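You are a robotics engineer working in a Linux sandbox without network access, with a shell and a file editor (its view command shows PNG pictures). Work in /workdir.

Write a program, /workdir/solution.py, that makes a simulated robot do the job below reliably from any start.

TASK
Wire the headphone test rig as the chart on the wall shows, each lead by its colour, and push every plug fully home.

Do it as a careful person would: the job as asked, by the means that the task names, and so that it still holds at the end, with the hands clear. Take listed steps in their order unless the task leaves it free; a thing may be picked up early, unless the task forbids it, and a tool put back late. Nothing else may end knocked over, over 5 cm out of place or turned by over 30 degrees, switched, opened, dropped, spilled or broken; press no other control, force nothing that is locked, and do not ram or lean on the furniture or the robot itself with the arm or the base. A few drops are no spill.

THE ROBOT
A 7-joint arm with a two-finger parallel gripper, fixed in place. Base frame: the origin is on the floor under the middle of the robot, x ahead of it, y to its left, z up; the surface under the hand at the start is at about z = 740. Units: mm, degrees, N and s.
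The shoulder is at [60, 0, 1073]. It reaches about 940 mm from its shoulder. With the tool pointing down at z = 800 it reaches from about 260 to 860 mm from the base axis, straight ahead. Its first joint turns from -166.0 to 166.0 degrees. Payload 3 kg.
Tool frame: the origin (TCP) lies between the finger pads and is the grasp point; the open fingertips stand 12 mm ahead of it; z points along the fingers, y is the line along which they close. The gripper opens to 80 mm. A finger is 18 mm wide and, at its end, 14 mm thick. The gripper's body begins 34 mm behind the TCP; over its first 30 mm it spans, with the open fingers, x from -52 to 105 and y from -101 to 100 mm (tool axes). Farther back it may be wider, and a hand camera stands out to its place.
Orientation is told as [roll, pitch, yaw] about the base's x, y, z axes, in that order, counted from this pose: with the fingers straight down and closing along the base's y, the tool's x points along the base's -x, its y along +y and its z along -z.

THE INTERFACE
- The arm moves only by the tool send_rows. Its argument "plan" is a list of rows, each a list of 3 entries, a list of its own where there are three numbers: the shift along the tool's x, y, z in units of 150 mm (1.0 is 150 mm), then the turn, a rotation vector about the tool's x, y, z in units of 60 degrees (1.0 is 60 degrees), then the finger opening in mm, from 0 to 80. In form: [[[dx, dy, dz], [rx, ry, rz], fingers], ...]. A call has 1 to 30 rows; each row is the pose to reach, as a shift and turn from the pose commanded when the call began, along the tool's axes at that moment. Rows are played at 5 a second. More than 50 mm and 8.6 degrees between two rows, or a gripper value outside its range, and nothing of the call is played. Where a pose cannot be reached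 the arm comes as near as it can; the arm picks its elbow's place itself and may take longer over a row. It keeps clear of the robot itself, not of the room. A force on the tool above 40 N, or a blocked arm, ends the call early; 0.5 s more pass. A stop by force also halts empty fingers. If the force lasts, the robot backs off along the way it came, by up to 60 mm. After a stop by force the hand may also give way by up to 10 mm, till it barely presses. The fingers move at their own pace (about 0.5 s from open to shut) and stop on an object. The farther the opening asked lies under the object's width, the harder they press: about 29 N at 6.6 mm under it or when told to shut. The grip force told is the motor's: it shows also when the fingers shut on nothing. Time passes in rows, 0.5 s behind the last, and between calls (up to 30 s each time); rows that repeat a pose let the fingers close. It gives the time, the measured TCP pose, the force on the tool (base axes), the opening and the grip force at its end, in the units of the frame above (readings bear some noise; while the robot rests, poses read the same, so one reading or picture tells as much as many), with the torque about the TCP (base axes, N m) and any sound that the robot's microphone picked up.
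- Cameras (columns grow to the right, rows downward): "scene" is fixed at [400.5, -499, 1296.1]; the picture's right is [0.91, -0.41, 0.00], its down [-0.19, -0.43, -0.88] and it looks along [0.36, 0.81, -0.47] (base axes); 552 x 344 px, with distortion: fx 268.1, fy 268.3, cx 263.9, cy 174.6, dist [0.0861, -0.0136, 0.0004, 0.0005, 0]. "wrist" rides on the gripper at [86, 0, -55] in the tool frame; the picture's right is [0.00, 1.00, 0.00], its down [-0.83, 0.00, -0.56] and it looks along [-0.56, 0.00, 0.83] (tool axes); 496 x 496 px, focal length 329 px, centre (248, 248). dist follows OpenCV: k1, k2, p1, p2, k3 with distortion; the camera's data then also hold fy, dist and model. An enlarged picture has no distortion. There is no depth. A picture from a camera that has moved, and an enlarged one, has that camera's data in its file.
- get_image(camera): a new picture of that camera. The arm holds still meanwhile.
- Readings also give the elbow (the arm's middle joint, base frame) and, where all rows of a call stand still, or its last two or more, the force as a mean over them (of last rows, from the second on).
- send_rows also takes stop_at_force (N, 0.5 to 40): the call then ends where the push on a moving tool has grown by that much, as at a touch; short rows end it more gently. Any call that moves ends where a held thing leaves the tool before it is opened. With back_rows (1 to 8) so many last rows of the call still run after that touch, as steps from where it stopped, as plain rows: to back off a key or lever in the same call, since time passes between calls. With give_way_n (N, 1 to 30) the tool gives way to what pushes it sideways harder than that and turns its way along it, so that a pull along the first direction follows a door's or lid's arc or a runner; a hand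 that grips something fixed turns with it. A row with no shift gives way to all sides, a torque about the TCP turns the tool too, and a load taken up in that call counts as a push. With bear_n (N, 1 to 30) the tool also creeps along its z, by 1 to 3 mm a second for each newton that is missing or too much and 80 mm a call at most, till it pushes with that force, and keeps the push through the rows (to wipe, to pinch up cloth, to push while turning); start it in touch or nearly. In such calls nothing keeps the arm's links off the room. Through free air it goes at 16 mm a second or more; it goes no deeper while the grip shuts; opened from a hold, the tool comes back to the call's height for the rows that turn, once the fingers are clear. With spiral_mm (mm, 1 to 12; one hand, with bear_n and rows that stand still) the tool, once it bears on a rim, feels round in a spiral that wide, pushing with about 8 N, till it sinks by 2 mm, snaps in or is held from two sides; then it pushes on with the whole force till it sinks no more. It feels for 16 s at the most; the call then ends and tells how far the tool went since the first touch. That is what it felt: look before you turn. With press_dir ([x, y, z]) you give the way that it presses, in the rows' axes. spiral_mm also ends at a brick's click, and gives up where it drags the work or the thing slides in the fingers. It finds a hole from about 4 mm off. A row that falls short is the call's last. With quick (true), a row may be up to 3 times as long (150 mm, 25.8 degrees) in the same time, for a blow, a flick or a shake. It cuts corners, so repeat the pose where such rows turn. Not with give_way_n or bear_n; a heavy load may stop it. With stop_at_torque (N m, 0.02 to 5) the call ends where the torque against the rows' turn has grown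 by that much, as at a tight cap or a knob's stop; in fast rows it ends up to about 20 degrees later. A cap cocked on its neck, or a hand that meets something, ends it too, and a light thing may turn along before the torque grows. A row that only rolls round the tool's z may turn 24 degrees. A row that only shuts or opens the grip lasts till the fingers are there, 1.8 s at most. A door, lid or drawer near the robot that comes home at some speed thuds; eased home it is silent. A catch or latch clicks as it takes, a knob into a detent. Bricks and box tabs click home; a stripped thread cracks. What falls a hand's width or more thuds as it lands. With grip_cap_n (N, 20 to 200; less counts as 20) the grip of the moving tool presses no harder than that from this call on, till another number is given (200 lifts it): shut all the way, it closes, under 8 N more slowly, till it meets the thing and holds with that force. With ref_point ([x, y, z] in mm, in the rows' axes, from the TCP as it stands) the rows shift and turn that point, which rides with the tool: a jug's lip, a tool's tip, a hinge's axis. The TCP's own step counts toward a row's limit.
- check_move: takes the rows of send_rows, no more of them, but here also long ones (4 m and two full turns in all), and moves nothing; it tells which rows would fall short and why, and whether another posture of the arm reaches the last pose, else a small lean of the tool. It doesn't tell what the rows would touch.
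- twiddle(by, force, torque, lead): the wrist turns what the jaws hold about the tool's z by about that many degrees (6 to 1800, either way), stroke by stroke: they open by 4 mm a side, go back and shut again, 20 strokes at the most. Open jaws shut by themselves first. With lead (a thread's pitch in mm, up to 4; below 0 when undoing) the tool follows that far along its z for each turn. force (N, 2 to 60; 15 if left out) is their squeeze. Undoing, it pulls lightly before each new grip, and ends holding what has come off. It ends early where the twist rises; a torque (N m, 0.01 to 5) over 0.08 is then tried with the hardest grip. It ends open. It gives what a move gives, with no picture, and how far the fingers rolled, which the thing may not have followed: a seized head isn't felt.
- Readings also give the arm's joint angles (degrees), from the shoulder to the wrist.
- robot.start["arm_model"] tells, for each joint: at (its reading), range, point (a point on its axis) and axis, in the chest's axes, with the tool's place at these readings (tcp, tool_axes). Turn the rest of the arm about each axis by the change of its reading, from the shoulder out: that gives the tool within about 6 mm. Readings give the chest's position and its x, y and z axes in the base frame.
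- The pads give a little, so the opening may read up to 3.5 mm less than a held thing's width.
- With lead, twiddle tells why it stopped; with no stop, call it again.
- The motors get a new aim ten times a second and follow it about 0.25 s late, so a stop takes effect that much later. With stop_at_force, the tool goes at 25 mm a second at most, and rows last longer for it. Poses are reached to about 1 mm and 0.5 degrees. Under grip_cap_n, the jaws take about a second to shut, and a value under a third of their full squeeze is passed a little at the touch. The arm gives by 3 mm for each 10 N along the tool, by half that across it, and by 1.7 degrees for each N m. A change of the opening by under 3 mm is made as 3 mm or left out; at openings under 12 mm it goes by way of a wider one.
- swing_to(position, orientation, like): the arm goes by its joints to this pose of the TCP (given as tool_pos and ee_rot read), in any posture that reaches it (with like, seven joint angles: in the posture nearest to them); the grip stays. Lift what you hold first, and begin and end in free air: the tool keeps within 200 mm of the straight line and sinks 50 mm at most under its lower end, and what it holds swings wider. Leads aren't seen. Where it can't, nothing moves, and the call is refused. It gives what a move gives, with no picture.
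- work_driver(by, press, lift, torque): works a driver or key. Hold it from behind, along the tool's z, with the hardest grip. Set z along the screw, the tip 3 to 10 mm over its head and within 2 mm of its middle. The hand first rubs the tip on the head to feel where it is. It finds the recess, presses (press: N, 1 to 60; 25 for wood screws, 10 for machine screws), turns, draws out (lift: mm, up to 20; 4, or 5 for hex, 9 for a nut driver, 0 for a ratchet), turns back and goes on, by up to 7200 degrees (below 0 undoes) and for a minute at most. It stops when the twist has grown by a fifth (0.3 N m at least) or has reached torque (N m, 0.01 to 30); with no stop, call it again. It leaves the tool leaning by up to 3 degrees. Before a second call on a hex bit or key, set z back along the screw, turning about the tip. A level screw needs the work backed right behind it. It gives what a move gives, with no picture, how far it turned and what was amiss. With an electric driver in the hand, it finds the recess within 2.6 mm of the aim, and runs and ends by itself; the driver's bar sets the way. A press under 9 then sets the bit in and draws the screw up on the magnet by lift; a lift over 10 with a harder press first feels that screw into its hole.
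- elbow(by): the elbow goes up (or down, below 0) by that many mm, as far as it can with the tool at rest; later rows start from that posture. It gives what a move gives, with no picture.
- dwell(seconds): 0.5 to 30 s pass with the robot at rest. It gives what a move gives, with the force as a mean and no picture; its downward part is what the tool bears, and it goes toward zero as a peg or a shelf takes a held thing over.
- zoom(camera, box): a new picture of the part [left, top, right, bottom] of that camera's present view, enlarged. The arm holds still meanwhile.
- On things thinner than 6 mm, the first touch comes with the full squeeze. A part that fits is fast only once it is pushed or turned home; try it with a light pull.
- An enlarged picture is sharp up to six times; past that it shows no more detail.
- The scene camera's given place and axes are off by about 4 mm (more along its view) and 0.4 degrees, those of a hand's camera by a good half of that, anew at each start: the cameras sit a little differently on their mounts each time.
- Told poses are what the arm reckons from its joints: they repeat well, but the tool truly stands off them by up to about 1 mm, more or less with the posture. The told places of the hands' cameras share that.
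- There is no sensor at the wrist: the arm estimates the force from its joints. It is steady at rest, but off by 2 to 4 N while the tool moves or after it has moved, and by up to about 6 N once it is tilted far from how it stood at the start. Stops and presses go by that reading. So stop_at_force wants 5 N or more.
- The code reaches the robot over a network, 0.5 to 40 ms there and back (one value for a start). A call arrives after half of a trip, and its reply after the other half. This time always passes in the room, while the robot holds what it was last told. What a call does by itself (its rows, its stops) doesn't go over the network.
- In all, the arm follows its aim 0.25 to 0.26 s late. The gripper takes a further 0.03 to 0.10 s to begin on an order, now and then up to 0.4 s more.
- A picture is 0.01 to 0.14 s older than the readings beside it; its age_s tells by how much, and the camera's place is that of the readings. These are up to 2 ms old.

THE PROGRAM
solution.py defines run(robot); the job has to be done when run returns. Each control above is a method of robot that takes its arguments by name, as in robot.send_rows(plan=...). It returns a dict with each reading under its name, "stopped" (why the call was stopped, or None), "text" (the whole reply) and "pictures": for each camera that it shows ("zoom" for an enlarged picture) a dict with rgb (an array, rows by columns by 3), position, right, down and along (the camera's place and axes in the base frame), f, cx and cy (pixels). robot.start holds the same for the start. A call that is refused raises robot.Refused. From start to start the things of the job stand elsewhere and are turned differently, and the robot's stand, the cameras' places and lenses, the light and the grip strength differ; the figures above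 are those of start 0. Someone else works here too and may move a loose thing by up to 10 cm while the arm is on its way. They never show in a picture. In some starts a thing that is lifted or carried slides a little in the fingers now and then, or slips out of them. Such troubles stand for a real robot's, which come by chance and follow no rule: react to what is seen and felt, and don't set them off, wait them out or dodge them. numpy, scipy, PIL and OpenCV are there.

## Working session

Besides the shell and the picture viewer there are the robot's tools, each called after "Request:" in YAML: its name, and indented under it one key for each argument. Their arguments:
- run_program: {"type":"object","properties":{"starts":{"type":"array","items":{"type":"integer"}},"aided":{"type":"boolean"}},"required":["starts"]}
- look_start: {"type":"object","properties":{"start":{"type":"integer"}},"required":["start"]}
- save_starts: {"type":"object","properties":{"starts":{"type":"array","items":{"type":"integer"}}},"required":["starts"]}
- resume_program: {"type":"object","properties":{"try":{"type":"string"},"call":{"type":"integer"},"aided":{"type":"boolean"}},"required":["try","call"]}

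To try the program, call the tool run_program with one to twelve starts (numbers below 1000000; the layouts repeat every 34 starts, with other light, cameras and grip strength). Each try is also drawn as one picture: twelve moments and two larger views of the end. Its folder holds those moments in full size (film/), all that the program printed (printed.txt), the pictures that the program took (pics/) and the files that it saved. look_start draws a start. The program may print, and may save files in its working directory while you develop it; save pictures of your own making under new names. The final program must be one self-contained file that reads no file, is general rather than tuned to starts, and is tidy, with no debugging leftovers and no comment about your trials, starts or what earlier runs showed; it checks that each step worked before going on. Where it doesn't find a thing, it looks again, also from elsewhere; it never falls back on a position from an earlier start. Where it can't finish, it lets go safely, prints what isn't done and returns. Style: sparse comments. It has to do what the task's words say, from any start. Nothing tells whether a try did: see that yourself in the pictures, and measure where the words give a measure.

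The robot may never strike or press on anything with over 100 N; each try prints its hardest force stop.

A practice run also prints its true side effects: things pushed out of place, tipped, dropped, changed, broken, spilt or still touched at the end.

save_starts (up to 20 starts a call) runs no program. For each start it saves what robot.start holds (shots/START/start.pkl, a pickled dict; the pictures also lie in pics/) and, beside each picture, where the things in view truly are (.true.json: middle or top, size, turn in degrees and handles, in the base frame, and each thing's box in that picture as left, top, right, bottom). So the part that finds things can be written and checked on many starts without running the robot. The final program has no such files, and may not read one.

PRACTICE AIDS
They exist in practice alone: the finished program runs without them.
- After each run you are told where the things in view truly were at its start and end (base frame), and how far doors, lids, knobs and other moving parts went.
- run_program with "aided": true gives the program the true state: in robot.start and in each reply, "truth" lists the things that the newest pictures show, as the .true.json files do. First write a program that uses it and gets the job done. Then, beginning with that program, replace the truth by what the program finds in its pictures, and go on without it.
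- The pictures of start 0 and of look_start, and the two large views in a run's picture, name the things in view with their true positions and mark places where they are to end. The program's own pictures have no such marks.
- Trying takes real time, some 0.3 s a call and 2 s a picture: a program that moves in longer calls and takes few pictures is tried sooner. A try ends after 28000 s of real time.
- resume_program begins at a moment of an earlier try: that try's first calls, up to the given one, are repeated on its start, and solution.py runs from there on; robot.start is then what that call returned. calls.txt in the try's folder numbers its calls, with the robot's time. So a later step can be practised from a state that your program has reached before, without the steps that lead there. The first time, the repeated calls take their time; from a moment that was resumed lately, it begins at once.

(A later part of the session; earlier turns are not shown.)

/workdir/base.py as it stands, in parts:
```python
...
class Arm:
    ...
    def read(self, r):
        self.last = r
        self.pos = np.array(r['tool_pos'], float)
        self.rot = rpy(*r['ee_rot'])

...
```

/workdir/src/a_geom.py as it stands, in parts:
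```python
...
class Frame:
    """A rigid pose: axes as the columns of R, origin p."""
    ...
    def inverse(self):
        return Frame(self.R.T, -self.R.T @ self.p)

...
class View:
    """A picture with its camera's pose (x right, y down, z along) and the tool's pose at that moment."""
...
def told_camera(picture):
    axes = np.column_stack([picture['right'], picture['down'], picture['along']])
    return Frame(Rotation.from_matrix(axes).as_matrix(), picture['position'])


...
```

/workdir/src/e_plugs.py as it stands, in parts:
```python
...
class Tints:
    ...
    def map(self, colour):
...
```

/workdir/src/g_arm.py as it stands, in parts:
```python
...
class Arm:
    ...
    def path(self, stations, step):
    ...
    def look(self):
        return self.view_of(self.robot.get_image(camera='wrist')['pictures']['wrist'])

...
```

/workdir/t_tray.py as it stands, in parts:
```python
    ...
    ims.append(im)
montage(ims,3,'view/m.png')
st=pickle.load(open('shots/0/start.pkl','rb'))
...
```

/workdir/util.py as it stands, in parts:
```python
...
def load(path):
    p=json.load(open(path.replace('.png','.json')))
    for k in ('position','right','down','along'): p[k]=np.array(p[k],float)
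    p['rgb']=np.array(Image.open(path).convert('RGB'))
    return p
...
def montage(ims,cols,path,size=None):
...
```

Request:
run_program:
  starts: [0,5,8,19]
  aided: true

```text
start 0: the program crashed; ended at 237 s after 182 calls; force stops 14, the hardest at 62 N; side effects: rig yellow lead is still touched; picture: runs/010_start0/film.png
truly, at the start (base frame, mm): white lead middle [292.0, 399.0, 743.0]; white plug middle [329.0, 494.0, 746.0], turned -37.0 degrees; white plug middle [371.0, 462.0, 746.0], turned -37.0 degrees; red lead middle [168.0, 492.0, 743.0]; red plug middle [227.0, 573.0, 746.0], turned -51.0 degrees; red plug middle [260.0, 533.0, 746.0], turned -51.0 degrees; blue lead middle [400.0, 210.0, 743.0]; blue plug middle [490.0, 274.0, 747.0], turned -67.0 degrees; blue plug middle [507.0, 225.0, 747.0], turned -71.0 degrees; yellow lead middle [397.0, 305.0, 743.0]; yellow plug middle [420.0, 412.0, 747.0], turned -26.0 degrees; yellow plug middle [467.0, 389.0, 747.0], turned -26.0 degrees; green lead middle [617.0, 98.0, 743.0]; green plug middle [703.0, 151.0, 746.0], turned -74.0 degrees; green plug middle [718.0, 101.0, 746.0], turned -74.0 degrees; orange lead middle [506.0, 125.0, 743.0]
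truly, at the end (base frame, mm): white lead middle [328.0, 477.0, 766.0]; white plug middle [355.0, 583.0, 785.0], turned -45.0 degrees; white plug middle [434.0, 503.0, 785.0], turned -45.0 degrees; red lead middle [358.0, 447.0, 768.0]; red plug middle [385.0, 553.0, 785.0], turned -45.0 degrees; red plug middle [464.0, 474.0, 785.0], turned -45.0 degrees; blue lead middle [460.0, 330.0, 816.0]; blue plug middle [493.0, 443.0, 785.0], turned 137.0 degrees; blue plug middle [513.0, 226.0, 748.0], turned -145.0 degrees; yellow lead middle [493.0, 377.0, 809.0]; yellow plug middle [526.0, 418.0, 786.0], turned -49.0 degrees; yellow plug middle [591.0, 328.0, 785.0], turned -51.0 degrees; green lead middle [617.0, 98.0, 743.0]; green plug middle [703.0, 151.0, 746.0], turned -74.0 degrees; green plug middle [718.0, 101.0, 746.0], turned -74.0 degrees; orange lead middle [506.0, 125.0, 743.0]
SETBACK blue stopped in row 4: the force on the tool passed its limit 
SETBACK blue stopped in row 3: the force on the tool passed its limit 
SETBACK blue stopped in row 2: the force on the tool passed its limit 
SETBACK blue stopped in row 3: the force on the tool passed its limit 
SETBACK green stopped in row 2: the force on the tool passed its limit
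SETBACK green stopped in row 2: the force on the tool passed its limit
SETBACK green stopped in row 2: the force on the tool passed its limit
SETBACK green stopped in row 2: the force on the tool passed its limit
SETBACK orange stopped in row 2: the force on the tool passed its limi
SETBACK orange stopped in row 2: the force on the tool passed its limi
SETBACK orange stopped in row 2: the force on the tool passed its limi
SETBACK orange stopped in row 2: the force on the tool passed its limi
seated 6
Traceback (most recent call last):
  File "solution.py", line 1013, in run
    job.work()
    ~~~~~~~~^^
  File "solution.py", line 953, in work
    self.arm.go(self.arm.viewpoint([0, y, SOCKET_Z], 250, 45, off_axis=32), rest=2, gap=80)
    ~~~~~~~~~~~^^^^^^^^^^^^^^^^^^^^^^^^^^^^^^^^^^^^^^^^^^^^^^^^^^^^^^^^^^^^^^^^^^^^^^^^^^^^
  File "solution.py", line 726, in go
    raise Blocked(self.reading['stopped'] or 'the pose is out of reach')
<run_path>.Blocked: stopped in row 3: the force on the tool passed its limit at 46 N (the readings are from after the stop); the commanded pose is now the measured one

start 5: the program ran to its end; ended at 330 s after 241 calls; force stops 0; side effects: none; picture: runs/010_start5/film.png
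truly, at the start (base frame, mm): white lead middle [362.0, 384.0, 743.0]; white plug middle [357.0, 486.0, 746.0], turned -12.0 degrees; white plug middle [408.0, 475.0, 746.0], turned -12.0 degrees; red lead middle [321.0, 494.0, 743.0]; red plug middle [345.0, 590.0, 746.0], turned -25.0 degrees; red plug middle [393.0, 568.0, 746.0], turned -25.0 degrees; blue lead middle [487.0, 188.0, 744.0]; blue plug middle [524.0, 291.0, 747.0], turned -34.0 degrees; blue plug middle [567.0, 262.0, 747.0], turned -34.0 degrees; yellow lead middle [455.0, 349.0, 743.0]; yellow plug middle [510.0, 444.0, 747.0], turned -44.0 degrees; yellow plug middle [547.0, 408.0, 747.0], turned -44.0 degrees; green lead middle [687.0, 107.0, 743.0]; green plug middle [718.0, 204.0, 746.0], turned -32.0 degrees; green plug middle [761.0, 176.0, 746.0], turned -32.0 degrees; orange lead middle [570.0, 252.0, 743.0]
truly, at the end (base frame, mm): white lead middle [364.0, 512.0, 765.0]; white plug middle [390.0, 618.0, 785.0], turned -45.0 degrees; white plug middle [470.0, 539.0, 785.0], turned -45.0 degrees; red lead middle [385.0, 497.0, 756.0]; red plug middle [369.0, 627.0, 746.0], turned -2.0 degrees; red plug middle [499.0, 509.0, 785.0], turned -45.0 degrees; blue lead middle [510.0, 351.0, 792.0]; blue plug middle [522.0, 465.0, 757.0], turned -39.0 degrees; blue plug middle [609.0, 400.0, 785.0], turned -44.0 degrees; yellow lead middle [521.0, 368.0, 792.0]; yellow plug middle [564.0, 455.0, 785.0], turned -45.0 degrees; yellow plug middle [643.0, 376.0, 785.0], turned -45.0 degrees; green lead middle [636.0, 313.0, 786.0]; green plug middle [667.0, 341.0, 785.0], turned -48.0 degrees; green plug middle [746.0, 262.0, 785.0], turned -47.0 degrees; orange lead middle [672.0, 229.0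, 788.0]
SETBACK red the hand has no room at the plug
SETBACK red the hand has no room at the plug
SETBACK red the hand has no room at the plug
SETBACK orange the hand has no room at the plug
SETBACK orange the hand has no room at the plug
SETBACK orange the hand has no room at the plug
seated 10

start 8: the program crashed; ended at 14 s after 8 calls; force stops 0; side effects: none; picture: runs/010_start8/film.png
truly, at the start (base frame, mm): white lead middle [484.0, 324.0, 743.0]; white plug middle [530.0, 415.0, 746.0], turned -42.0 degrees; white plug middle [569.0, 380.0, 746.0], turned -42.0 degrees; red lead middle [214.0, 487.0, 743.0]; red plug middle [277.0, 567.0, 746.0], turned -53.0 degrees; red plug middle [308.0, 525.0, 746.0], turned -53.0 degrees; blue lead middle [540.0, 218.0, 745.0]; blue plug middle [586.0, 320.0, 747.0], turned -35.0 degrees; blue plug middle [623.0, 283.0, 747.0], turned -39.0 degrees; yellow lead middle [391.0, 285.0, 744.0]; yellow plug middle [443.0, 381.0, 747.0], turned -42.0 degrees; yellow plug middle [481.0, 346.0, 747.0], turned -42.0 degrees; green lead middle [695.0, 116.0, 743.0]; green plug middle [783.0, 167.0, 746.0], turned -75.0 degrees; green plug middle [797.0, 117.0, 746.0], turned -75.0 degrees; orange lead middle [604.0, 188.0, 743.0]
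truly, at the end (base frame, mm): white lead middle [484.0, 324.0, 743.0]; white plug middle [530.0, 415.0, 746.0], turned -42.0 degrees; white plug middle [569.0, 380.0, 746.0], turned -42.0 degrees; red lead middle [214.0, 487.0, 743.0]; red plug middle [277.0, 567.0, 746.0], turned -53.0 degrees; red plug middle [308.0, 525.0, 746.0], turned -53.0 degrees; blue lead middle [540.0, 218.0, 745.0]; blue plug middle [586.0, 320.0, 747.0], turned -35.0 degrees; blue plug middle [623.0, 283.0, 747.0], turned -39.0 degrees; yellow lead middle [391.0, 285.0, 744.0]; yellow plug middle [443.0, 381.0, 747.0], turned -42.0 degrees; yellow plug middle [481.0, 346.0, 747.0], turned -42.0 degrees; green lead middle [695.0, 116.0, 743.0]; green plug middle [783.0, 167.0, 746.0], turned -75.0 degrees; green plug middle [797.0, 117.0, 746.0], turned -75.0 degrees; orange lead middle [604.0, 188.0, 743.0]
seated 0
Traceback (most recent call last):
  File "solution.py", line 1013, in run
    job.work()
    ~~~~~~~~^^
  File "solution.py", line 935, in work
    self.survey()
    ~~~~~~~~~~~^^
  File "solution.py", line 791, in survey
    self.kinds = {colour: Plug(colour, sockets[0] in WIDE_SOCKETS) for colour, sockets in self.wiring.items()}
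                                                                                          ^^^^^^^^^^^^^^^^^
AttributeError: 'NoneType' object has no attribute 'items'

start 19: the program ran to its end; ended at 310 s after 228 calls; force stops 0; side effects: none; picture: runs/010_start19/film.png
truly, at the start (base frame, mm): white lead middle [383.0, 404.0, 743.0]; white plug middle [430.0, 494.0, 746.0], turned -42.0 degrees; white plug middle [469.0, 459.0, 746.0], turned -42.0 degrees; red lead middle [269.0, 578.0, 743.0]; red plug middle [281.0, 678.0, 746.0], turned -22.0 degrees; red plug middle [329.0, 659.0, 746.0], turned -22.0 degrees; blue lead middle [519.0, 194.0, 743.0]; blue plug middle [543.0, 299.0, 747.0], turned -23.0 degrees; blue plug middle [591.0, 278.0, 747.0], turned -23.0 degrees; yellow lead middle [417.0, 267.0, 743.0]; yellow plug middle [458.0, 368.0, 747.0], turned -36.0 degrees; yellow plug middle [500.0, 337.0, 747.0], turned -36.0 degrees; green lead middle [742.0, 76.0, 743.0]; green plug middle [784.0, 169.0, 746.0], turned -39.0 degrees; green plug middle [824.0, 136.0, 746.0], turned -39.0 degrees; orange lead middle [539.0, 86.0, 743.0]
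truly, at the end (base frame, mm): white lead middle [363.0, 513.0, 766.0]; white plug middle [390.0, 618.0, 785.0], turned -45.0 degrees; white plug middle [469.0, 539.0, 785.0], turned -45.0 degrees; red lead middle [269.0, 578.0, 743.0]; red plug middle [281.0, 678.0, 746.0], turned -22.0 degrees; red plug middle [329.0, 659.0, 746.0], turned -22.0 degrees; blue lead middle [521.0, 333.0, 783.0]; blue plug middle [584.0, 373.0, 748.0], turned -67.0 degrees; blue plug middle [614.0, 406.0, 785.0], turned -45.0 degrees; yellow lead middle [542.0, 423.0, 794.0]; yellow plug middle [564.0, 455.0, 785.0], turned -45.0 degrees; yellow plug middle [628.0, 362.0, 783.0], turned -55.0 degrees; green lead middle [641.0, 235.0, 766.0]; green plug middle [668.0, 341.0, 785.0], turned -45.0 degrees; green plug middle [747.0, 262.0, 785.0], turned -45.0 degrees; orange lead middle [670.0, 205.0, 768.0]
SETBACK red the hand has no room at the plug
SETBACK red the hand has no room at the plug
SETBACK red the hand has no room at the plug
SETBACK red the hand has no room at the plug
seated 10
```

```bash
cd /workdir; wc -l solution.py; grep -v -E "found|  fit" runs/010_start0/log.txt | cut -c1-190 | head -130
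```

```text
1018 solution.py
  10.1 #6 calibrate [-1.69  2.89  1.57 -0.16  0.03 -0.48 -1.16 -0.7   0.52 -0.  ] 20 0.18697236678286133 [-0.6  0.4  0.3  0.2 -0.8  0.5  1.7  0.4]
  10.1 #6 rig 0.7435805201530457 12 [5.573e+02 4.003e+02 5.000e-01] 44.99668174512987
  14.1 #8 {'white': [0, 2], 'red': [1, 3], 'blue': [4, 6], 'yellow': [5, 7], 'green': [8, 10], 'orange': [9, 11]}
  26.2 #16 == white 0 [-95. 228. 746.] 8
  26.2 #16 overhead [-95.1 227.5 746. ] yaw 8 tilt 0.0 | err [2.1 0.1 0. ] yaw -0.1 | true z 746.0 tilt -0
  29.7 #20 stereo [-91.6 230.1 743.2] yaw 8 tilt -1.9 | err [ 5.7  2.7 -2.8] yaw 0.4 | true z 746.0 tilt -0
  29.7 #20 flat [-93.6 229.8 746. ] yaw 8 tilt -0.0 | err [ 3.6  2.4 -0. ] yaw 0.2 | true z 746.0 tilt -0
  29.7 #20 grasp 0.0 ([4, 0, -8, 0, 5], np.float64(10.7), 178)
  32.8 #22 down [ 0.  -0.6  0.2] [ 0.1 -0.2 -0.2]
  34.0 #23 gripped 10.8 [-0.1 -0.7  0.1] [ 0.4 -0.1 -0.1]
  34.0 #24 held [-93.5 229.1 746. ] yaw 8 tilt -0.0 | err [4.4 1.  0. ] yaw 0.5 | true z 746.0 tilt 1
  34.0 #24 held fit [-93.9 230.3 746. ] yaw 8 tilt -0.0 | err [4.  2.2 0. ] yaw -0.1 | true z 746.0 tilt 1
  36.8 #25 carried 10.8 [ 0.2 -0.9  0.3] [69.0, 35.3, -4.5, 116.0, -0.5, 21.1, 20.9]
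  36.8 #26 carried [-42.2 272.9 785.2] yaw 0 tilt 0.1 | err [ 4.1 -0.   0.2] yaw 0.1 | true z 785.0 tilt 1
  36.8 #26 carried fit [-42.7 273.8 785.2] yaw -0 tilt 0.1 | err [3.6 0.8 0.2] yaw -0.4 | true z 785.0 tilt 1
  36.8 #26 carried free [-41.6 273.8 784.6] yaw -0 tilt 0.4 | err [ 4.7  0.9 -0.4] yaw -0.5 | true z 785.0 tilt 1
  36.8 #26 ring 0.0 [0. 0. 0.]
  42.6 #28 spiral [ 1.7 -0.1 -0.6] [-2.3 -0.3  0. ] heard: snap stopped in row 5: it sank and bears again, or is held from two sides; the commanded pose is now the measured one
  44.1 #29 push [ 1.8  0.  -1. ] [-20.2  -3.1   5.6] heard: snap
  47.3 #33 seated [-13.7 273.2 785. ] yaw -0 tilt 0.0 | err [2.2 1.  0. ] yaw -0.1 | true z 785.0 tilt -0
  47.3 #33 RESULT white 0 gap [-0.3 -0.2 -0. ] 0.76819956 heard: snap
  49.3 #35 == white 2 [-77. 172. 746.] -37
  49.3 #35 overhead [-76.8 171.7 746. ] yaw -37 tilt -0.0 | err [1.6 0.8 0. ] yaw 0.2 | true z 746.0 tilt -0
  53.2 #39 stereo [-75.9 171.5 747.1] yaw -37 tilt -0.2 | err [2.6 0.6 1.1] yaw 0.3 | true z 746.0 tilt -0
  53.2 #39 flat [-75.1 171.4 746. ] yaw -37 tilt -0.0 | err [ 3.4  0.5 -0. ] yaw 0.2 | true z 746.0 tilt -0
  53.2 #39 grasp 2.5 ([4, 12, -2, 6, 5], np.float64(7.0), 186)
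  56.8 #41 down [-0.1 -0.3  0. ] [-1.1  0.3  0.5]
  57.9 #42 gripped 10.5 [-0.1 -0.3  0. ] [-1.  -0.   0.6]
  57.9 #43 held [-74.8 171.8 746. ] yaw -25 tilt -0.0 | err [ 1.8 -0.8  0. ] yaw -0.8 | true z 746.0 tilt 1
  57.9 #43 held fit [-74.7 172.5 746. ] yaw -25 tilt -0.0 | err [ 1.9 -0.2  0. ] yaw -1.1 | true z 746.0 tilt 1
  60.9 #44 carried 10.5 [-0.8 -0.   0.6] [53.3, 32.9, 0.6, 118.0, -1.7, 26.8, 10.1]
  60.9 #45 carried [-41.4 160.6 784.8] yaw 0 tilt 0.3 | err [ 2.8  0.1 -0.1] yaw 0.1 | true z 785.0 tilt 1
  60.9 #45 carried fit [-40.1 161.8 784.8] yaw 0 tilt 0.3 | err [ 4.1  1.3 -0.1] yaw 0.2 | true z 785.0 tilt 1
  60.9 #45 carried free [-39.3 161.9 784. ] yaw 0 tilt 2.2 | err [ 4.9  1.3 -1. ] yaw 0.1 | true z 785.0 tilt 1
  60.9 #45 ring -0.0 [0. 0. 0.]
  66.8 #47 spiral [ 1.8  0.4 -1.2] [-1.8 -0.4 -0.3] heard: snap stopped in row 5: it sank and bears again, or is held from two sides; the commanded pose is now the measured one
  68.3 #48 push [ 2.1  0.3 -1.6] [-20.9  -1.6   6.1] heard: snap
  71.7 #52 seated [-13.5 161.2 785. ] yaw -0 tilt -0.0 | err [3.1 1.4 0. ] yaw -0.2 | true z 785.0 tilt 1
  71.7 #52 RESULT white 2 gap [-0.5 -0.2  0. ] 0.9626623 heard: snap
  73.5 #54 == yellow 7 [-79.  54. 747.] 19
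  73.5 #54 overhead [-79.2  54.1 747. ] yaw 19 tilt -0.0 | err [ 1.2  1.2 -0. ] yaw -0.4 | true z 747.0 tilt -0
  77.3 #58 stereo [-78.8  54.9 747.8] yaw 17 tilt -7.8 | err [1.6 2.  0.8] yaw -1.8 | true z 747.0 tilt -0
  77.3 #58 grasp 0.0 ([4, 0, -8, 0, 5], np.float64(8.4), 216)
  80.3 #60 down [ 0.2 -0.   0.3] [-1.1 -0.2  0.4]
  81.4 #61 gripped 13.8 [ 0.  -0.   0.2] [-1.1 -0.3  0.4]
  81.4 #62 held [-78.8  54.9 747.8] yaw 17 tilt -7.8 | err [ 2.4  1.1 -0.2] yaw -0.9 | true z 748.0 tilt -0
  81.4 #62 held fit [-80.   54.9 747.9] yaw 16 tilt -7.8 | err [ 1.2  1.1 -0.1] yaw -1.6 | true z 748.0 tilt -0
  84.9 #63 carried 13.8 [ 1.3 -0.1 -1.6] [24.7, 32.2, 6.3, 127.0, 9.3, 5.7, -24.6]
  84.9 #64 carried [-56.9 -77.6 785. ] yaw 0 tilt 0.2 | err [2.  0.3 0.2] yaw -0.9 | true z 784.7 tilt 8
  84.9 #64 carried fit [-56.  -76.5 785. ] yaw 0 tilt 0.2 | err [2.9 1.5 0.2] yaw -1.0 | true z 784.7 tilt 8
  84.9 #64 carried free [-59.4 -76.5 785.9] yaw 0 tilt 3.5 | err [-0.6  1.5  1.1] yaw -0.7 | true z 784.7 tilt 8
  84.9 #64 ring 0.0 [0. 0. 0.]
  92.5 #66 spiral [-17.3   0.   -3.1] [-2.  -0.1 -1.8]  stopped in row 5: it sank and bears again, or is held from two sides; the commanded pose is now the measured one
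  94.0 #67 push [-16.7   0.1  -3. ] [-20.2   1.6   5.2] 
  97.4 #71 seated [-23.  -76.7 785. ] yaw -0 tilt 0.0 | err [13.4  1.   1.3] yaw 0.6 | true z 783.7 tilt 2
  97.4 #71 RESULT yellow 7 gap [ 8.  -0.2  0. ] 0.5 
  99.4 #73 == yellow 5 [-93.  99. 747.] 49
  99.4 #73 overhead [-92.8  98.6 747. ] yaw 49 tilt -0.0 | err [ 1.3  0.8 -1. ] yaw 0.2 | true z 748.0 tilt -0
 103.5 #77 stereo [-92.1 101.9 747.3] yaw 48 tilt -6.9 | err [ 1.9  4.  -0.7] yaw -1.0 | true z 748.0 tilt -0
 103.5 #77 grasp 0.0 ([4, 0, -8, 0, 5], np.float64(8.2), 231)
 106.6 #79 down [0.2 0.1 0.7] [ 0.1 -0.3  1.2]
 107.8 #80 gripped 13.5 [0.3 0.  0.9] [-0.1  0.4  0.8]
 107.8 #81 held [-92.  101.8 747.3] yaw 48 tilt -6.9 | err [3.5 3.9 0.3] yaw -0.7 | true z 747.0 tilt -0
 107.8 #81 held fit [-92.6 102.2 747.3] yaw 49 tilt -6.9 | err [2.8 4.4 0.3] yaw -0.4 | true z 747.0 tilt -0
 111.5 #82 carried 13.5 [-0.3  0.1  0.9] [43.8, 30.3, -0.6, 130.3, 11.8, 4.5, -13.2]
 111.5 #83 carried [-57.   35.4 784.6] yaw -0 tilt 0.0 | err [4.7 0.  0.7] yaw -0.0 | true z 783.9 tilt 7
 111.5 #83 carried fit [-58.2  36.2 784.6] yaw 0 tilt 0.0 | err [3.6 0.9 0.7] yaw 0.1 | true z 783.9 tilt 7
 111.5 #83 carried free [-61.4  36.3 785.4] yaw 0 tilt 2.7 | err [0.4 1.  1.5] yaw 0.3 | true z 783.9 tilt 7
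 111.5 #83 ring 0.0 [0. 0. 0.]
 120.6 #85 spiral [ 3.4  0.1 -1.3] [-3.1 -0.1 -1.1] heard: snap stopped in row 5: it sank and bears again, or is held from two sides; the commanded pose is now the measured one
 122.1 #86 push [ 3.5  0.1 -1.5] [-22.1  -0.4   4.3] heard: snap
 125.5 #90 seated [-11.5  35.2 785. ] yaw -0 tilt -0.0 | err [3.6 1.3 0. ] yaw -0.1 | true z 785.0 tilt -0
 125.5 #90 RESULT yellow 5 gap [-3.5 -0.2 -0. ] 0.78125 heard: snap
 128.1 #92 == red 3 [-117.  306.  746.] -6
 128.1 #92 overhead [-116.8  305.9  746. ] yaw -6 tilt 0.0 | err [1.6 1.7 0. ] yaw 0.2 | true z 746.0 tilt -0
 131.7 #96 stereo [-115.4  305.4  745.4] yaw -6 tilt -1.2 | err [ 3.   1.2 -0.6] yaw 0.3 | true z 746.0 tilt -0
 131.7 #96 flat [-115.9  305.5  746. ] yaw -6 tilt -0.0 | err [ 2.6  1.2 -0. ] yaw 0.1 | true z 746.0 tilt -0
 131.7 #96 grasp 0.0 ([4, 0, -8, 0, 5], np.float64(10.7), 210)
 134.7 #98 down [ 0.1 -0.3 -0.1] [ 1.3 -0.8  0.8]
 135.9 #99 gripped 10.8 [ 0.1 -0.3 -0.2] [ 1.1 -1.   0.9]
 135.9 #100 held [-115.9  305.1  746. ] yaw -6 tilt 0.0 | err [ 2.6 -0.5  0. ] yaw -1.1 | true z 746.0 tilt 1
 135.9 #100 held fit [-115.5  306.   746. ] yaw -6 tilt 0.0 | err [2.9 0.4 0. ] yaw -1.3 | true z 746.0 tilt 1
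 139.9 #101 carried 10.8 [-0.4  0.5  0.9] [52.3, 31.9, -2.1, 123.1, 1.4, 17.0, 4.4]
 139.9 #102 carried [-41.6 119.5 784.3] yaw -0 tilt -0.1 | err [ 2.6  0.  -0.7] yaw -0.1 | true z 785.0 tilt 1
 139.9 #102 carried fit [-41.2 120.7 784.3] yaw 0 tilt -0.1 | err [ 3.   1.2 -0.7] yaw 0.0 | true z 785.0 tilt 1
 139.9 #102 carried free [-40.8 120.7 783.9] yaw -0 tilt 1.8 | err [ 3.4  1.2 -1. ] yaw -0.1 | true z 785.0 tilt 1
 139.9 #102 ring 0.0 [0. 0. 0.]
 145.5 #104 spiral [ 0.8  0.5 -0.7] [-2.6  0.4 -0.3] heard: snap stopped in row 5: it sank and bears again, or is held from two sides; the commanded pose is now the measured one
 147.1 #105 push [ 1.   0.5 -1. ] [-20.4  -0.6   5.1] heard: snap
 150.4 #109 seated [-14.  119.1 785. ] yaw 0 tilt -0.0 | err [ 1.9  1.  -0. ] yaw 0.0 | true z 785.0 tilt -0
 150.4 #109 RESULT red 3 gap [ 0.  -0.1  0. ] 1.0 heard: snap
 152.9 #111 == red 1 [-108.  302.  746.] 66
 152.9 #111 overhead [-108.   301.9  746. ] yaw 66 tilt 0.0 | err [ 1.5  0.4 -0. ] yaw 0.3 | true z 746.0 tilt -0
 157.2 #115 stereo [-107.7  305.2  747.3] yaw 66 tilt -0.7 | err [1.8 3.6 1.3] yaw 0.0 | true z 746.0 tilt -0
 157.2 #115 flat [-107.1  306.1  746. ] yaw 66 tilt 0.0 | err [2.4 4.6 0. ] yaw 0.3 | true z 746.0 tilt -0
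 157.2 #115 grasp 1.5 ([4, -24, -8, 0, 5], np.float64(6.8), 190)
 160.7 #117 down [ 0.  -0.1  0.2] [-0.3 -0.7  0.9]
 161.8 #118 gripped 10.8 [-0.1 -0.2  0.1] [-0.3 -0.6  0.9]
 161.8 #119 held [-105.6  305.   746. ] yaw 42 tilt 0.0 | err [2.4 2.3 0. ] yaw -0.8 | true z 746.0 tilt 1
 161.8 #119 held fit [-104.5  307.1  746. ] yaw 42 tilt 0.0 | err [3.5 4.5 0. ] yaw -0.5 | true z 746.0 tilt 1
 165.3 #120 carried 10.8 [0.4 0.  0.2] [66.2, 34.0, -5.2, 118.6, 1.0, 20.0, 15.7]
 165.3 #121 carried [-41.9 231.  785. ] yaw 0 tilt -0.1 | err [3.  0.5 0. ] yaw -0.6 | true z 785.0 tilt 1
 165.3 #121 carried fit [-42.1 232.  785. ] yaw 0 tilt -0.1 | err [2.8 1.6 0. ] yaw -0.6 | true z 785.0 tilt 1
 165.3 #121 carried free [-41.8 232.1 784.9] yaw 0 tilt -1.1 | err [ 3.1  1.6 -0.1] yaw -0.6 | true z 785.0 tilt 1
 165.3 #121 ring -0.0 [0. 0. 0.]
 170.8 #123 spiral [ 0.9  0.2 -0.8] [-0.9  0.2  0.6] heard: snap stopped in row 5: it sank and bears again, or is held from two sides; the commanded pose is now the measured one
 172.3 #124 push [ 1.2  0.2 -1.2] [-19.6  -2.8   5.4] heard: snap
 175.5 #128 seated [-13.6 231.3 785. ] yaw 0 tilt -0.0 | err [2.3 1.5 0. ] yaw 0.0 | true z 785.0 tilt 1
 175.5 #128 RESULT red 1 gap [-0.4 -0.3  0. ] 1.0 heard: snap
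 178.2 #130 == blue 4 [-145.  -37.  747.] -23
 178.2 #130 overhead [-144.8  -36.7  747. ] yaw -23 tilt -0.0 | err [ 0.5  1.7 -0. ] yaw -0.9 | true z 747.0 tilt -0
 181.9 #134 stereo [-144.   -37.3  746.6] yaw -22 tilt -5.3 | err [ 1.3  1.  -0.4] yaw 0.3 | true z 747.0 tilt -0
 181.9 #134 flat [-145.5  -36.7  747. ] yaw -22 tilt -0.0 | err [-0.2  1.6 -0. ] yaw -0.4 | true z 747.0 tilt -0
 181.9 #134 grasp 6.8 ([11, -24, -8, 0, 5], np.float64(9.9), 220)
 185.7 #136 down [ 0.7 -0.4  0.2] [0.4 0.4 0.8]
 186.9 #137 gripped 13.8 [ 0.8 -0.3  0.3] [0.2 0.1 1.1]
 186.9 #138 held [-147.8  -40.3  747. ] yaw -46 tilt 0.0 | err [-1.2  1.3  0. ] yaw 0.6 | true z 747.0 tilt -0
 186.9 #138 held fit [-146.6  -41.6  747. ] yaw -47 tilt 0.0 | err [-0.  -0.1  0. ] yaw -0.3 | true z 747.0 tilt -0
 190.3 #139 carried 13.8 [-0.6 -2.3  0.9] [49.6, 29.3, -3.1, 128.3, 5.1, 14.2, -2.6]
 190.3 #140 carried [-57.4  76.4 786. ] yaw -0 tilt 0.4 | err [-2.   0.6  0.1] yaw 0.7 | true z 785.8 tilt 1
 190.3 #140 carried fit [-54.6  77.4 786. ] yaw -2 tilt 0.4 | err [0.9 1.5 0.2] yaw -0.7 | true z 785.8 tilt 1
 190.3 #140 carried free [-59.2  77.2 789.6] yaw -1 tilt -6.9 | err [-3.8  1.4  3.7] yaw -0.4 | true z 785.8 tilt 1
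 190.3 #140 ring 0.0 [0. 0. 0.]
 199.6 #142 spiral [-2.2 -0.3 -2. ] [-2.8 -1.8 -0.4]  stopped in row 5: it sank and bears again, or is held from two sides; the commanded pose is now the measured one
 201.2 #143 push [-1.7 -0.3 -2.8] [-19.6  -0.8   4.4] 
 203.2 #146 NOTE [] stopped in row 4: the force on the tool passed its limit at 42 N (the readings are from after the stop); the commanded pose is now the measured one
 205.1 #146 SETBACK blue stopped in row 4: the force on the tool passed its limit at 42 N (the readings are from after the stop); the commanded pose is now the measured one
 207.1 #148 NOTE [] stopped in row 2: the force on the tool passed its limit at 55 N (the readings are from after the stop); the commanded pose is now the measured one
 208.1 #149 NOTE [] stopped in row 3: the force on the tool passed its limit at 60 N (the readings are from after the stop); the commanded pose is now the measured one
 209.1 #149 SETBACK blue stopped in row 3: the force on the tool passed its limit at 60 N (the readings are from after the stop); the commanded pose is now the measured one
```

View /workdir/runs/010_start0/film.png

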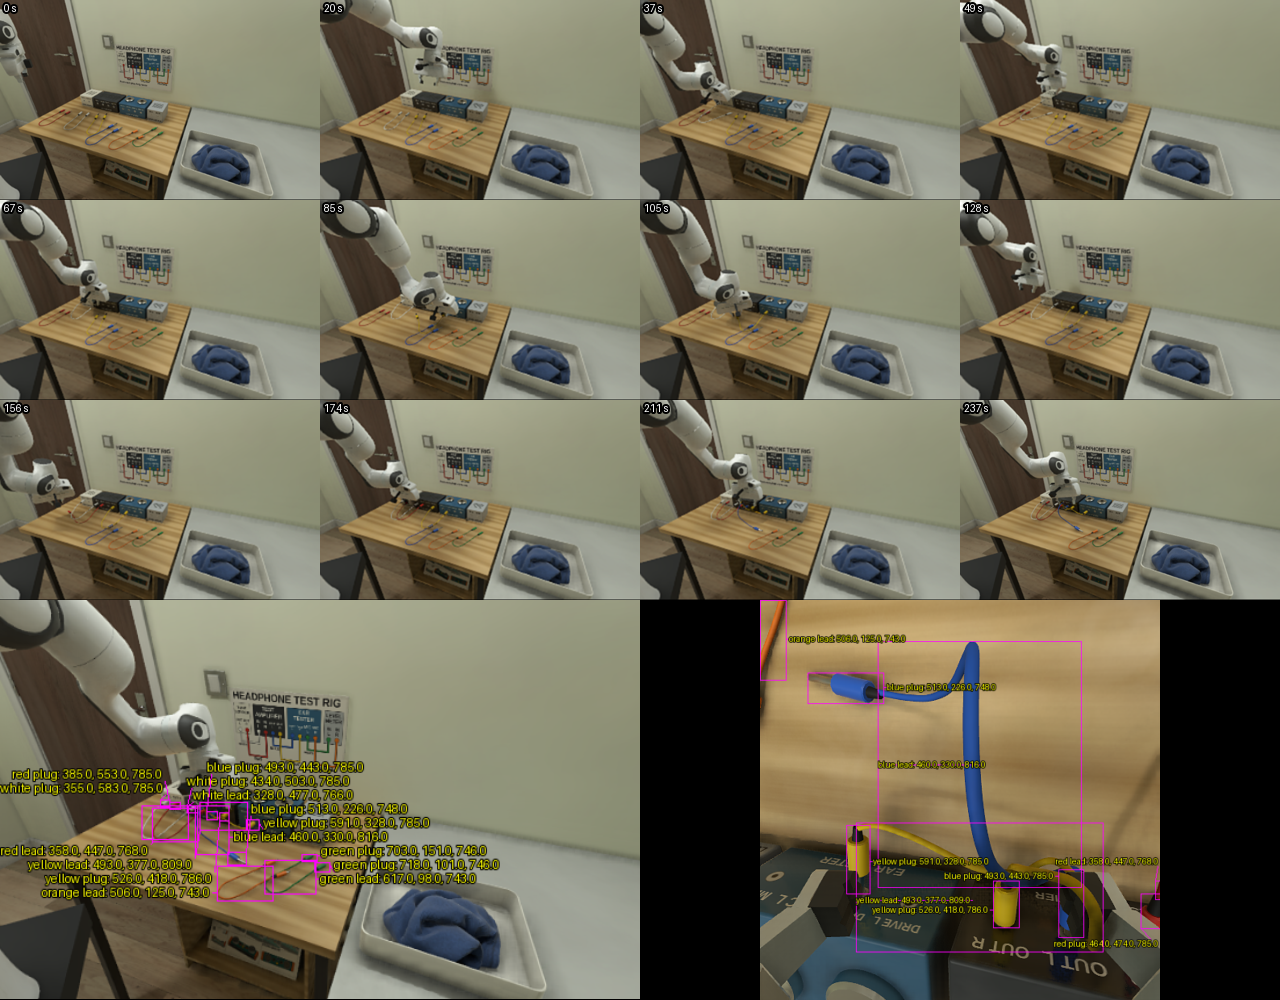

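```bash
cd /workdir && ls runs/010_start0/pics | grep png | tr '\n' ' ' | cut -c1-700; cat > dbg.py <<'E'
import sys,glob,os
from util import *
def trace(*a): print(*a)
def compare(*a): pass
for f in sorted(glob.glob('/workdir/src/[a-y]_*.py')): exec(open(f).read())
def pics(run):
    d=pickle.load(open(f'runs/{run}/dbg.pkl','rb'))
    fs=sorted(glob.glob(f'runs/{run}/pics/*.png'),key=lambda f:int(os.path.basename(f).split('_')[0]))[2:]
    return {p['n']:dict(p,file=f) for p,f in zip(d['pics'],fs)}
def getview(p):
    pic=load(p['file']); t=Frame(*p['rig']).inverse()@told_camera(pic)
    return View(pic,t@Frame(*p['err']),t@Frame(*p['mount']).inverse(),p['gap'])
def label(im,s,size):
    im=cv2.resize(im,(size,size),interpolation=cv2.INTER_AREA); cv2.putText(im,str(s),(3,16),0,0.55,(255,0,255),2); return im
if __name__=='__main__':
    P=pics(sys.argv[1]); sel=sys.argv[2]; size=int(sys.argv[3]) if len(sys.argv)>3 else 330
    if sel=='full': ns=[n for n in P if P[n]['name']=='get_image' and n>14]
    elif '-' in sel: a,b=map(int,sel.split('-')); ns=[n for n in P if a<=n<=b]
    else: ns=[int(x) for x in sel.split(',')]
    montage([label(load(P[n]['file'])['rgb'],n,size) for n in ns],min(len(ns),1660//size),'view/m.png')
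E
python3 dbg.py 010_start0 54-141 275
```

```text
000_scene.png 000_wrist.png 003_wrist.png 005_wrist.png 007_wrist.png 010_wrist.png 012_wrist.png 015_wrist.png 017_wrist.png 020_wrist.png 022_zoom.png 024_zoom.png 029_zoom.png 032_zoom.png 040_zoom.png 043_wrist.png 045_zoom.png 047_zoom.png 052_zoom.png 055_zoom.png 063_zoom.png 066_wrist.png 068_zoom.png 070_zoom.png 075_zoom.png 078_zoom.png 086_zoom.png 089_wrist.png 091_zoom.png 093_zoom.png 098_zoom.png 101_zoom.png 109_zoom.png 112_wrist.png 114_zoom.png 116_zoom.png 121_zoom.png 123_zoom.png 131_zoom.png 133_wrist.png 136_zoom.png 138_zoom.png 142_zoom.png 145_zoom.png 153_zoom.png 155_wrist.png 157_zoom.png 159_zoom.png 164_zoom.png 166_zoom.png 
```

View /workdir/view/m.png

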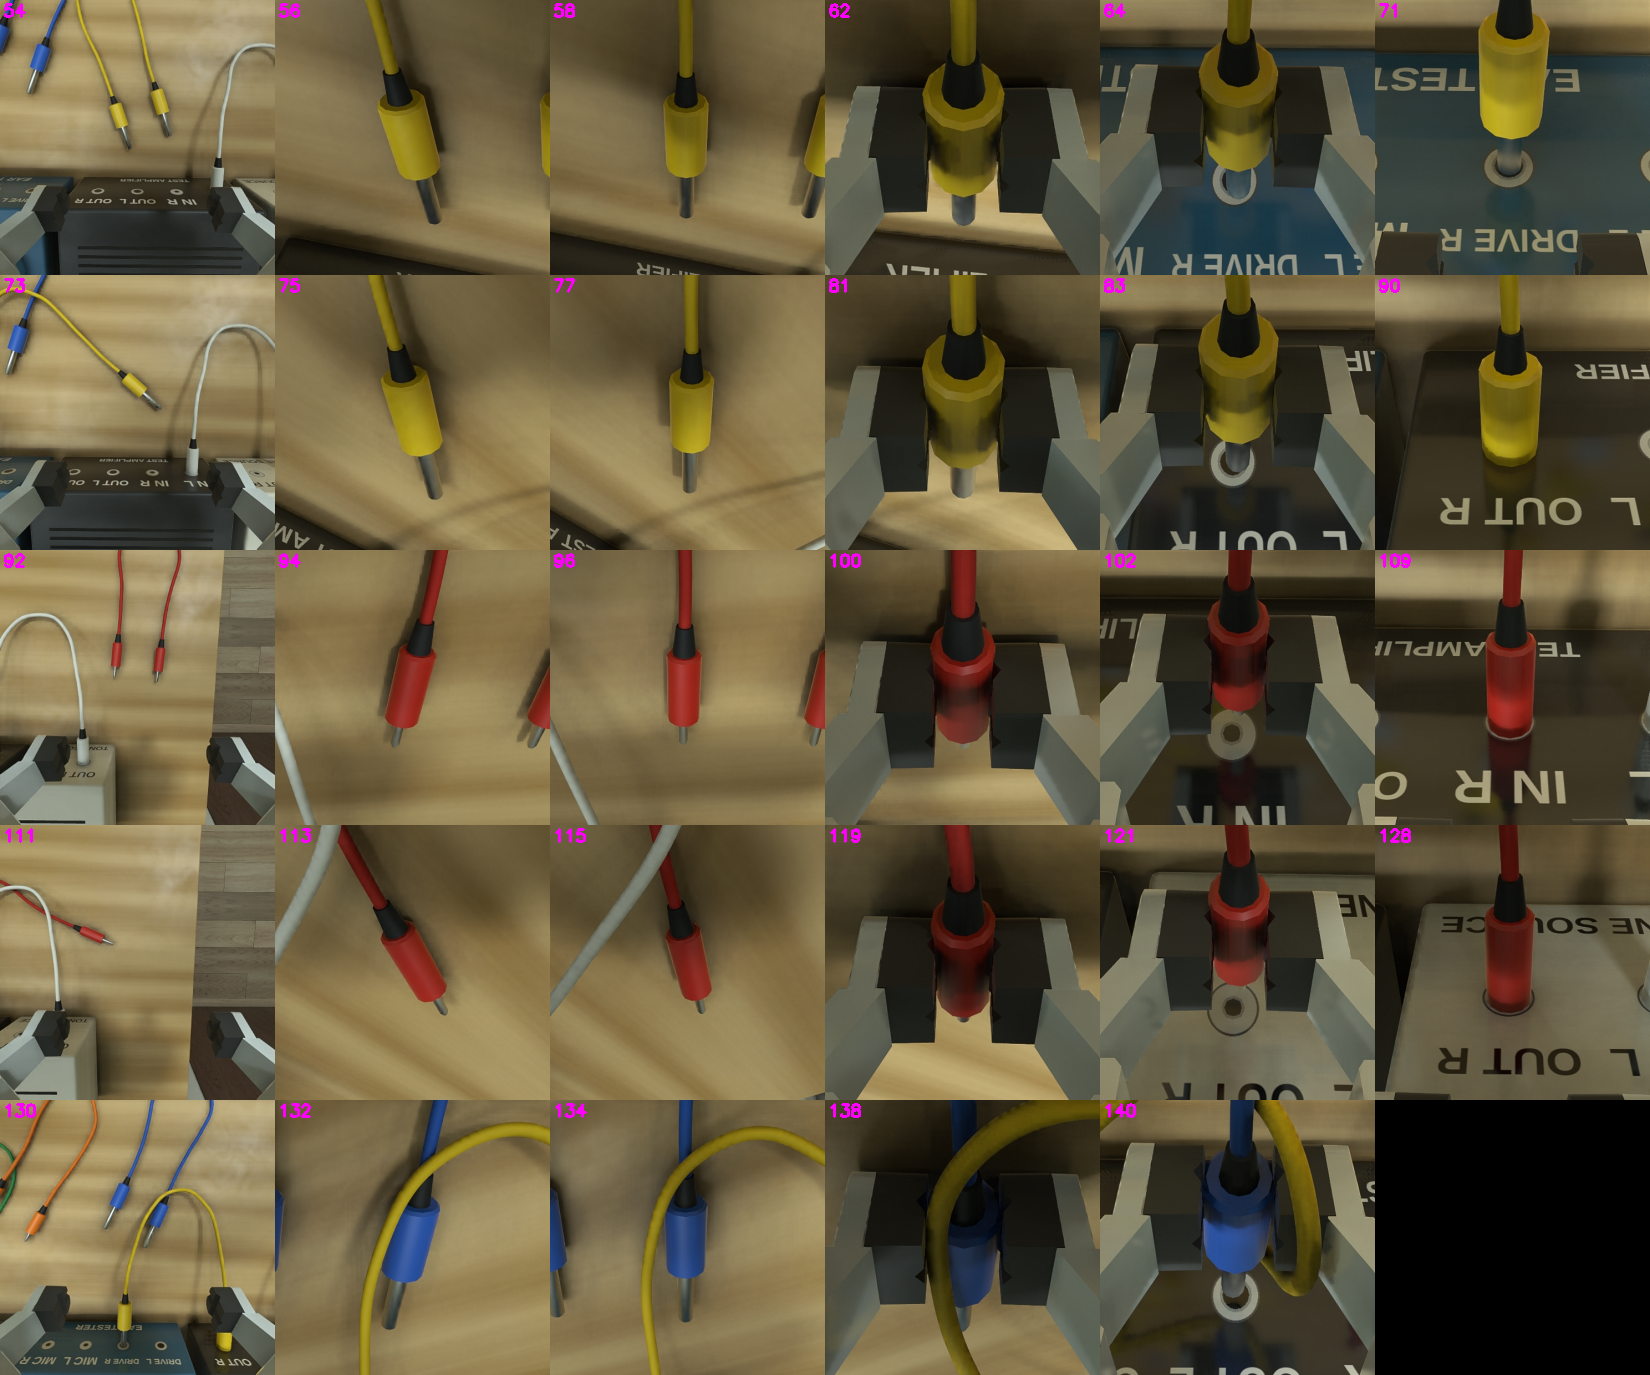

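```bash
cd /workdir && grep -E "==|grasp|RESULT|SETBACK|NOTE|stereo|spiral" runs/010_start5/log.txt | sed 's/np.float64//; s/stopped in row.*//' | cut -c1-150; python3 dbg.py 010_start5 full 330
```

```text
  26.0 #16 == white 0 [-131.  202.  746.] 32
  29.8 #20 stereo [-129.7  201.8  745.2] yaw 32 tilt -1.4 | err [ 2.2 -1.3 -0.8] yaw -0.9 | true z 746.0 tilt -0
  29.8 #20 grasp 3.8 ([11, 0, -8, 0, 3], (10.9), 139)
  43.3 #28 spiral [ 2.7 -0.1 -1.4] [0.1 0.8 0.5] heard: snap 
  48.2 #33 RESULT white 0 gap [0.3 0.4 0. ] 0.77068734 heard: snap
  50.2 #35 == white 2 [-90. 158. 746.] -39
  54.0 #39 stereo [-89.9 158.5 746.2] yaw -39 tilt -3.0 | err [ 1.5 -0.9  0.2] yaw 0.3 | true z 746.0 tilt -0
  54.0 #39 grasp 0.0 ([4, 0, -8, 0, 5], (8.5), 157)
  66.8 #47 spiral [-0.3 -0.4  0.3] [ 0.4  0.8 -1. ] heard: snap 
  71.7 #52 RESULT white 2 gap [-0.5  0.2  0. ] 1.0 heard: snap
  73.5 #54 == red 3 [-47. 236. 746.] 21
  77.3 #58 stereo [-45.9 235.7 745.1] yaw 21 tilt -1.2 | err [ 2.  -1.1 -0.9] yaw -0.4 | true z 746.0 tilt -0
  77.3 #58 grasp 5.7 ([11, -24, -20, 0, 3], (3.2), 203)
  90.3 #66 spiral [-2.1 -0.1 -0.1] [-1.3  0.8  0.1] heard: snap 
  95.2 #71 RESULT red 3 gap [0.8 0.1 0. ] 0.9375 heard: snap
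  97.2 #73 == red 1 [-21. 293. 746.] 43
  97.2 #73 SETBACK red the hand has no room at the plug
 100.5 #77 == red 1 [-22. 293. 746.] 43
 100.5 #77 SETBACK red the hand has no room at the plug
 103.6 #81 == red 1 [-22. 293. 746.] 43
 103.6 #81 SETBACK red the hand has no room at the plug
 109.5 #85 == green 8 [ -75. -252.  746.] 13
 112.9 #89 stereo [ -74.8 -251.7  745.9] yaw 12 tilt -1.0 | err [ 1.4 -0.8 -0.1] yaw -0.7 | true z 746.0 tilt -0
 112.9 #89 grasp 0.4 ([4, 0, -14, 0, 5], (10.2), 144)
 126.3 #97 spiral [ 0.7 -0.1 -1.1] [-1.1  1.1 -0.3] heard: snap 
 131.3 #102 RESULT green 8 gap [0.5 0.2 0. ] 1.0 heard: snap
 133.4 #104 == green 10 [ -60. -291.  746.] -48
 136.6 #108 stereo [ -59.9 -290.9  745.4] yaw -47 tilt -2.0 | err [ 1.5 -0.9 -0.6] yaw 1.3 | true z 746.0 tilt -0
 136.6 #108 grasp 4.2 ([0, 24, -14, 0, 5], (9.7), 110)
 149.1 #116 spiral [ 0.  -0.3 -0.6] [-2.1  1.  -1.5] heard: snap 
 154.0 #121 RESULT green 10 gap [-0.   0.2  0. ] 1.0 heard: snap
 156.0 #123 == orange 11 [ -52. -149.  746.] -6
 159.8 #127 stereo [ -50.6 -149.6  744.8] yaw -7 tilt -1.9
 159.8 #127 grasp 3.0 ([11, 0, -20, 0, 5], (5.2), 115)
 173.4 #135 spiral [ 1.4 -0.5 -1. ] [-2.3 -0.  -1.5] heard: snap 
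 178.2 #140 RESULT orange 11 gap [ 0.4  0.1 -0. ] 1.0 heard: snap
 180.2 #142 == orange 9 [-26. -86. 746.] 25
 180.2 #142 SETBACK orange the hand has no room at the plug
 183.5 #146 == orange 9 [-27. -86. 746.] 25
 183.5 #146 SETBACK orange the hand has no room at the plug
 186.7 #150 == orange 9 [-26. -86. 746.] 25
 186.7 #150 SETBACK orange the hand has no room at the plug
 190.6 #154 == yellow 7 [-60.  13. 747.] 1
 194.2 #158 stereo [-60.4  13.2 747.1] yaw 1 tilt -1.2 | err [-0.5 -1.4  0.1] yaw -0.0 | true z 747.0 tilt -0
 194.2 #158 grasp 0.4 ([4, 0, -14, 0, 5], (9.2), 166)
 208.3 #166 spiral [ 0.5 -0.1 -0.6] [-1.2  1.2  0.1] heard: snap 
 213.0 #171 RESULT yellow 7 gap [0.4 0.1 0. ] 0.875 heard: snap
 216.9 #175 == yellow 5 [-60.  61. 747.] 33
 220.6 #179 stereo [-58.4  61.3 746.7] yaw 32 tilt -2.5 | err [ 0.  -2.1 -1.3] yaw -1.7 | true z 748.0 tilt -0
 220.6 #179 grasp 1.1 ([4, -12, -20, 0, 5], (11.1), 197)
 234.3 #187 spiral [ 1.4 -0.4 -0.7] [-1.6  0.4  0. ] heard: snap 
 239.2 #192 RESULT yellow 5 gap [ 0.9  0.1 -0. ] 0.875 heard: snap
 241.4 #194 == blue 4 [-157.  -54.  747.] 14
 244.9 #198 stereo [-156.1  -53.9  747. ] yaw 13 tilt -7.1 | err [ 1.1 -1.2 -1. ] yaw -2.4 | true z 748.0 tilt -0
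 244.9 #198 grasp 1.4 ([11, 12, -8, 0, 5], (14.9), 191)
 271.1 #206 spiral [-24.7   0.7  -1.1] [-6.9 -3.2 -0.4]  None
 290.1 #209 spiral [-13.5   1.1  -5.8] [-4.9 -1.9  1.3]  None
 294.9 #214 RESULT blue 4 gap [-4.2 -1.4 -0. ] 0.21875 
 297.4 #216 == blue 6 [-123. -171.  747.] -76
 302.5 #220 stereo [-124.1 -169.   747. ] yaw -75 tilt 0.2 | err [ 0.3  2.1 -1. ] yaw 0.5 | true z 748.0 tilt -0
 302.5 #220 grasp 3.8 ([0, -12, -14, 0, 5], (5.7), 170)
 316.4 #228 spiral [-11.2  -0.   -0.8] [-2.1  0.4 -0.6]  
 321.7 #233 RESULT blue 6 gap [8.8 0.6 0. ] 0.79530734 
```

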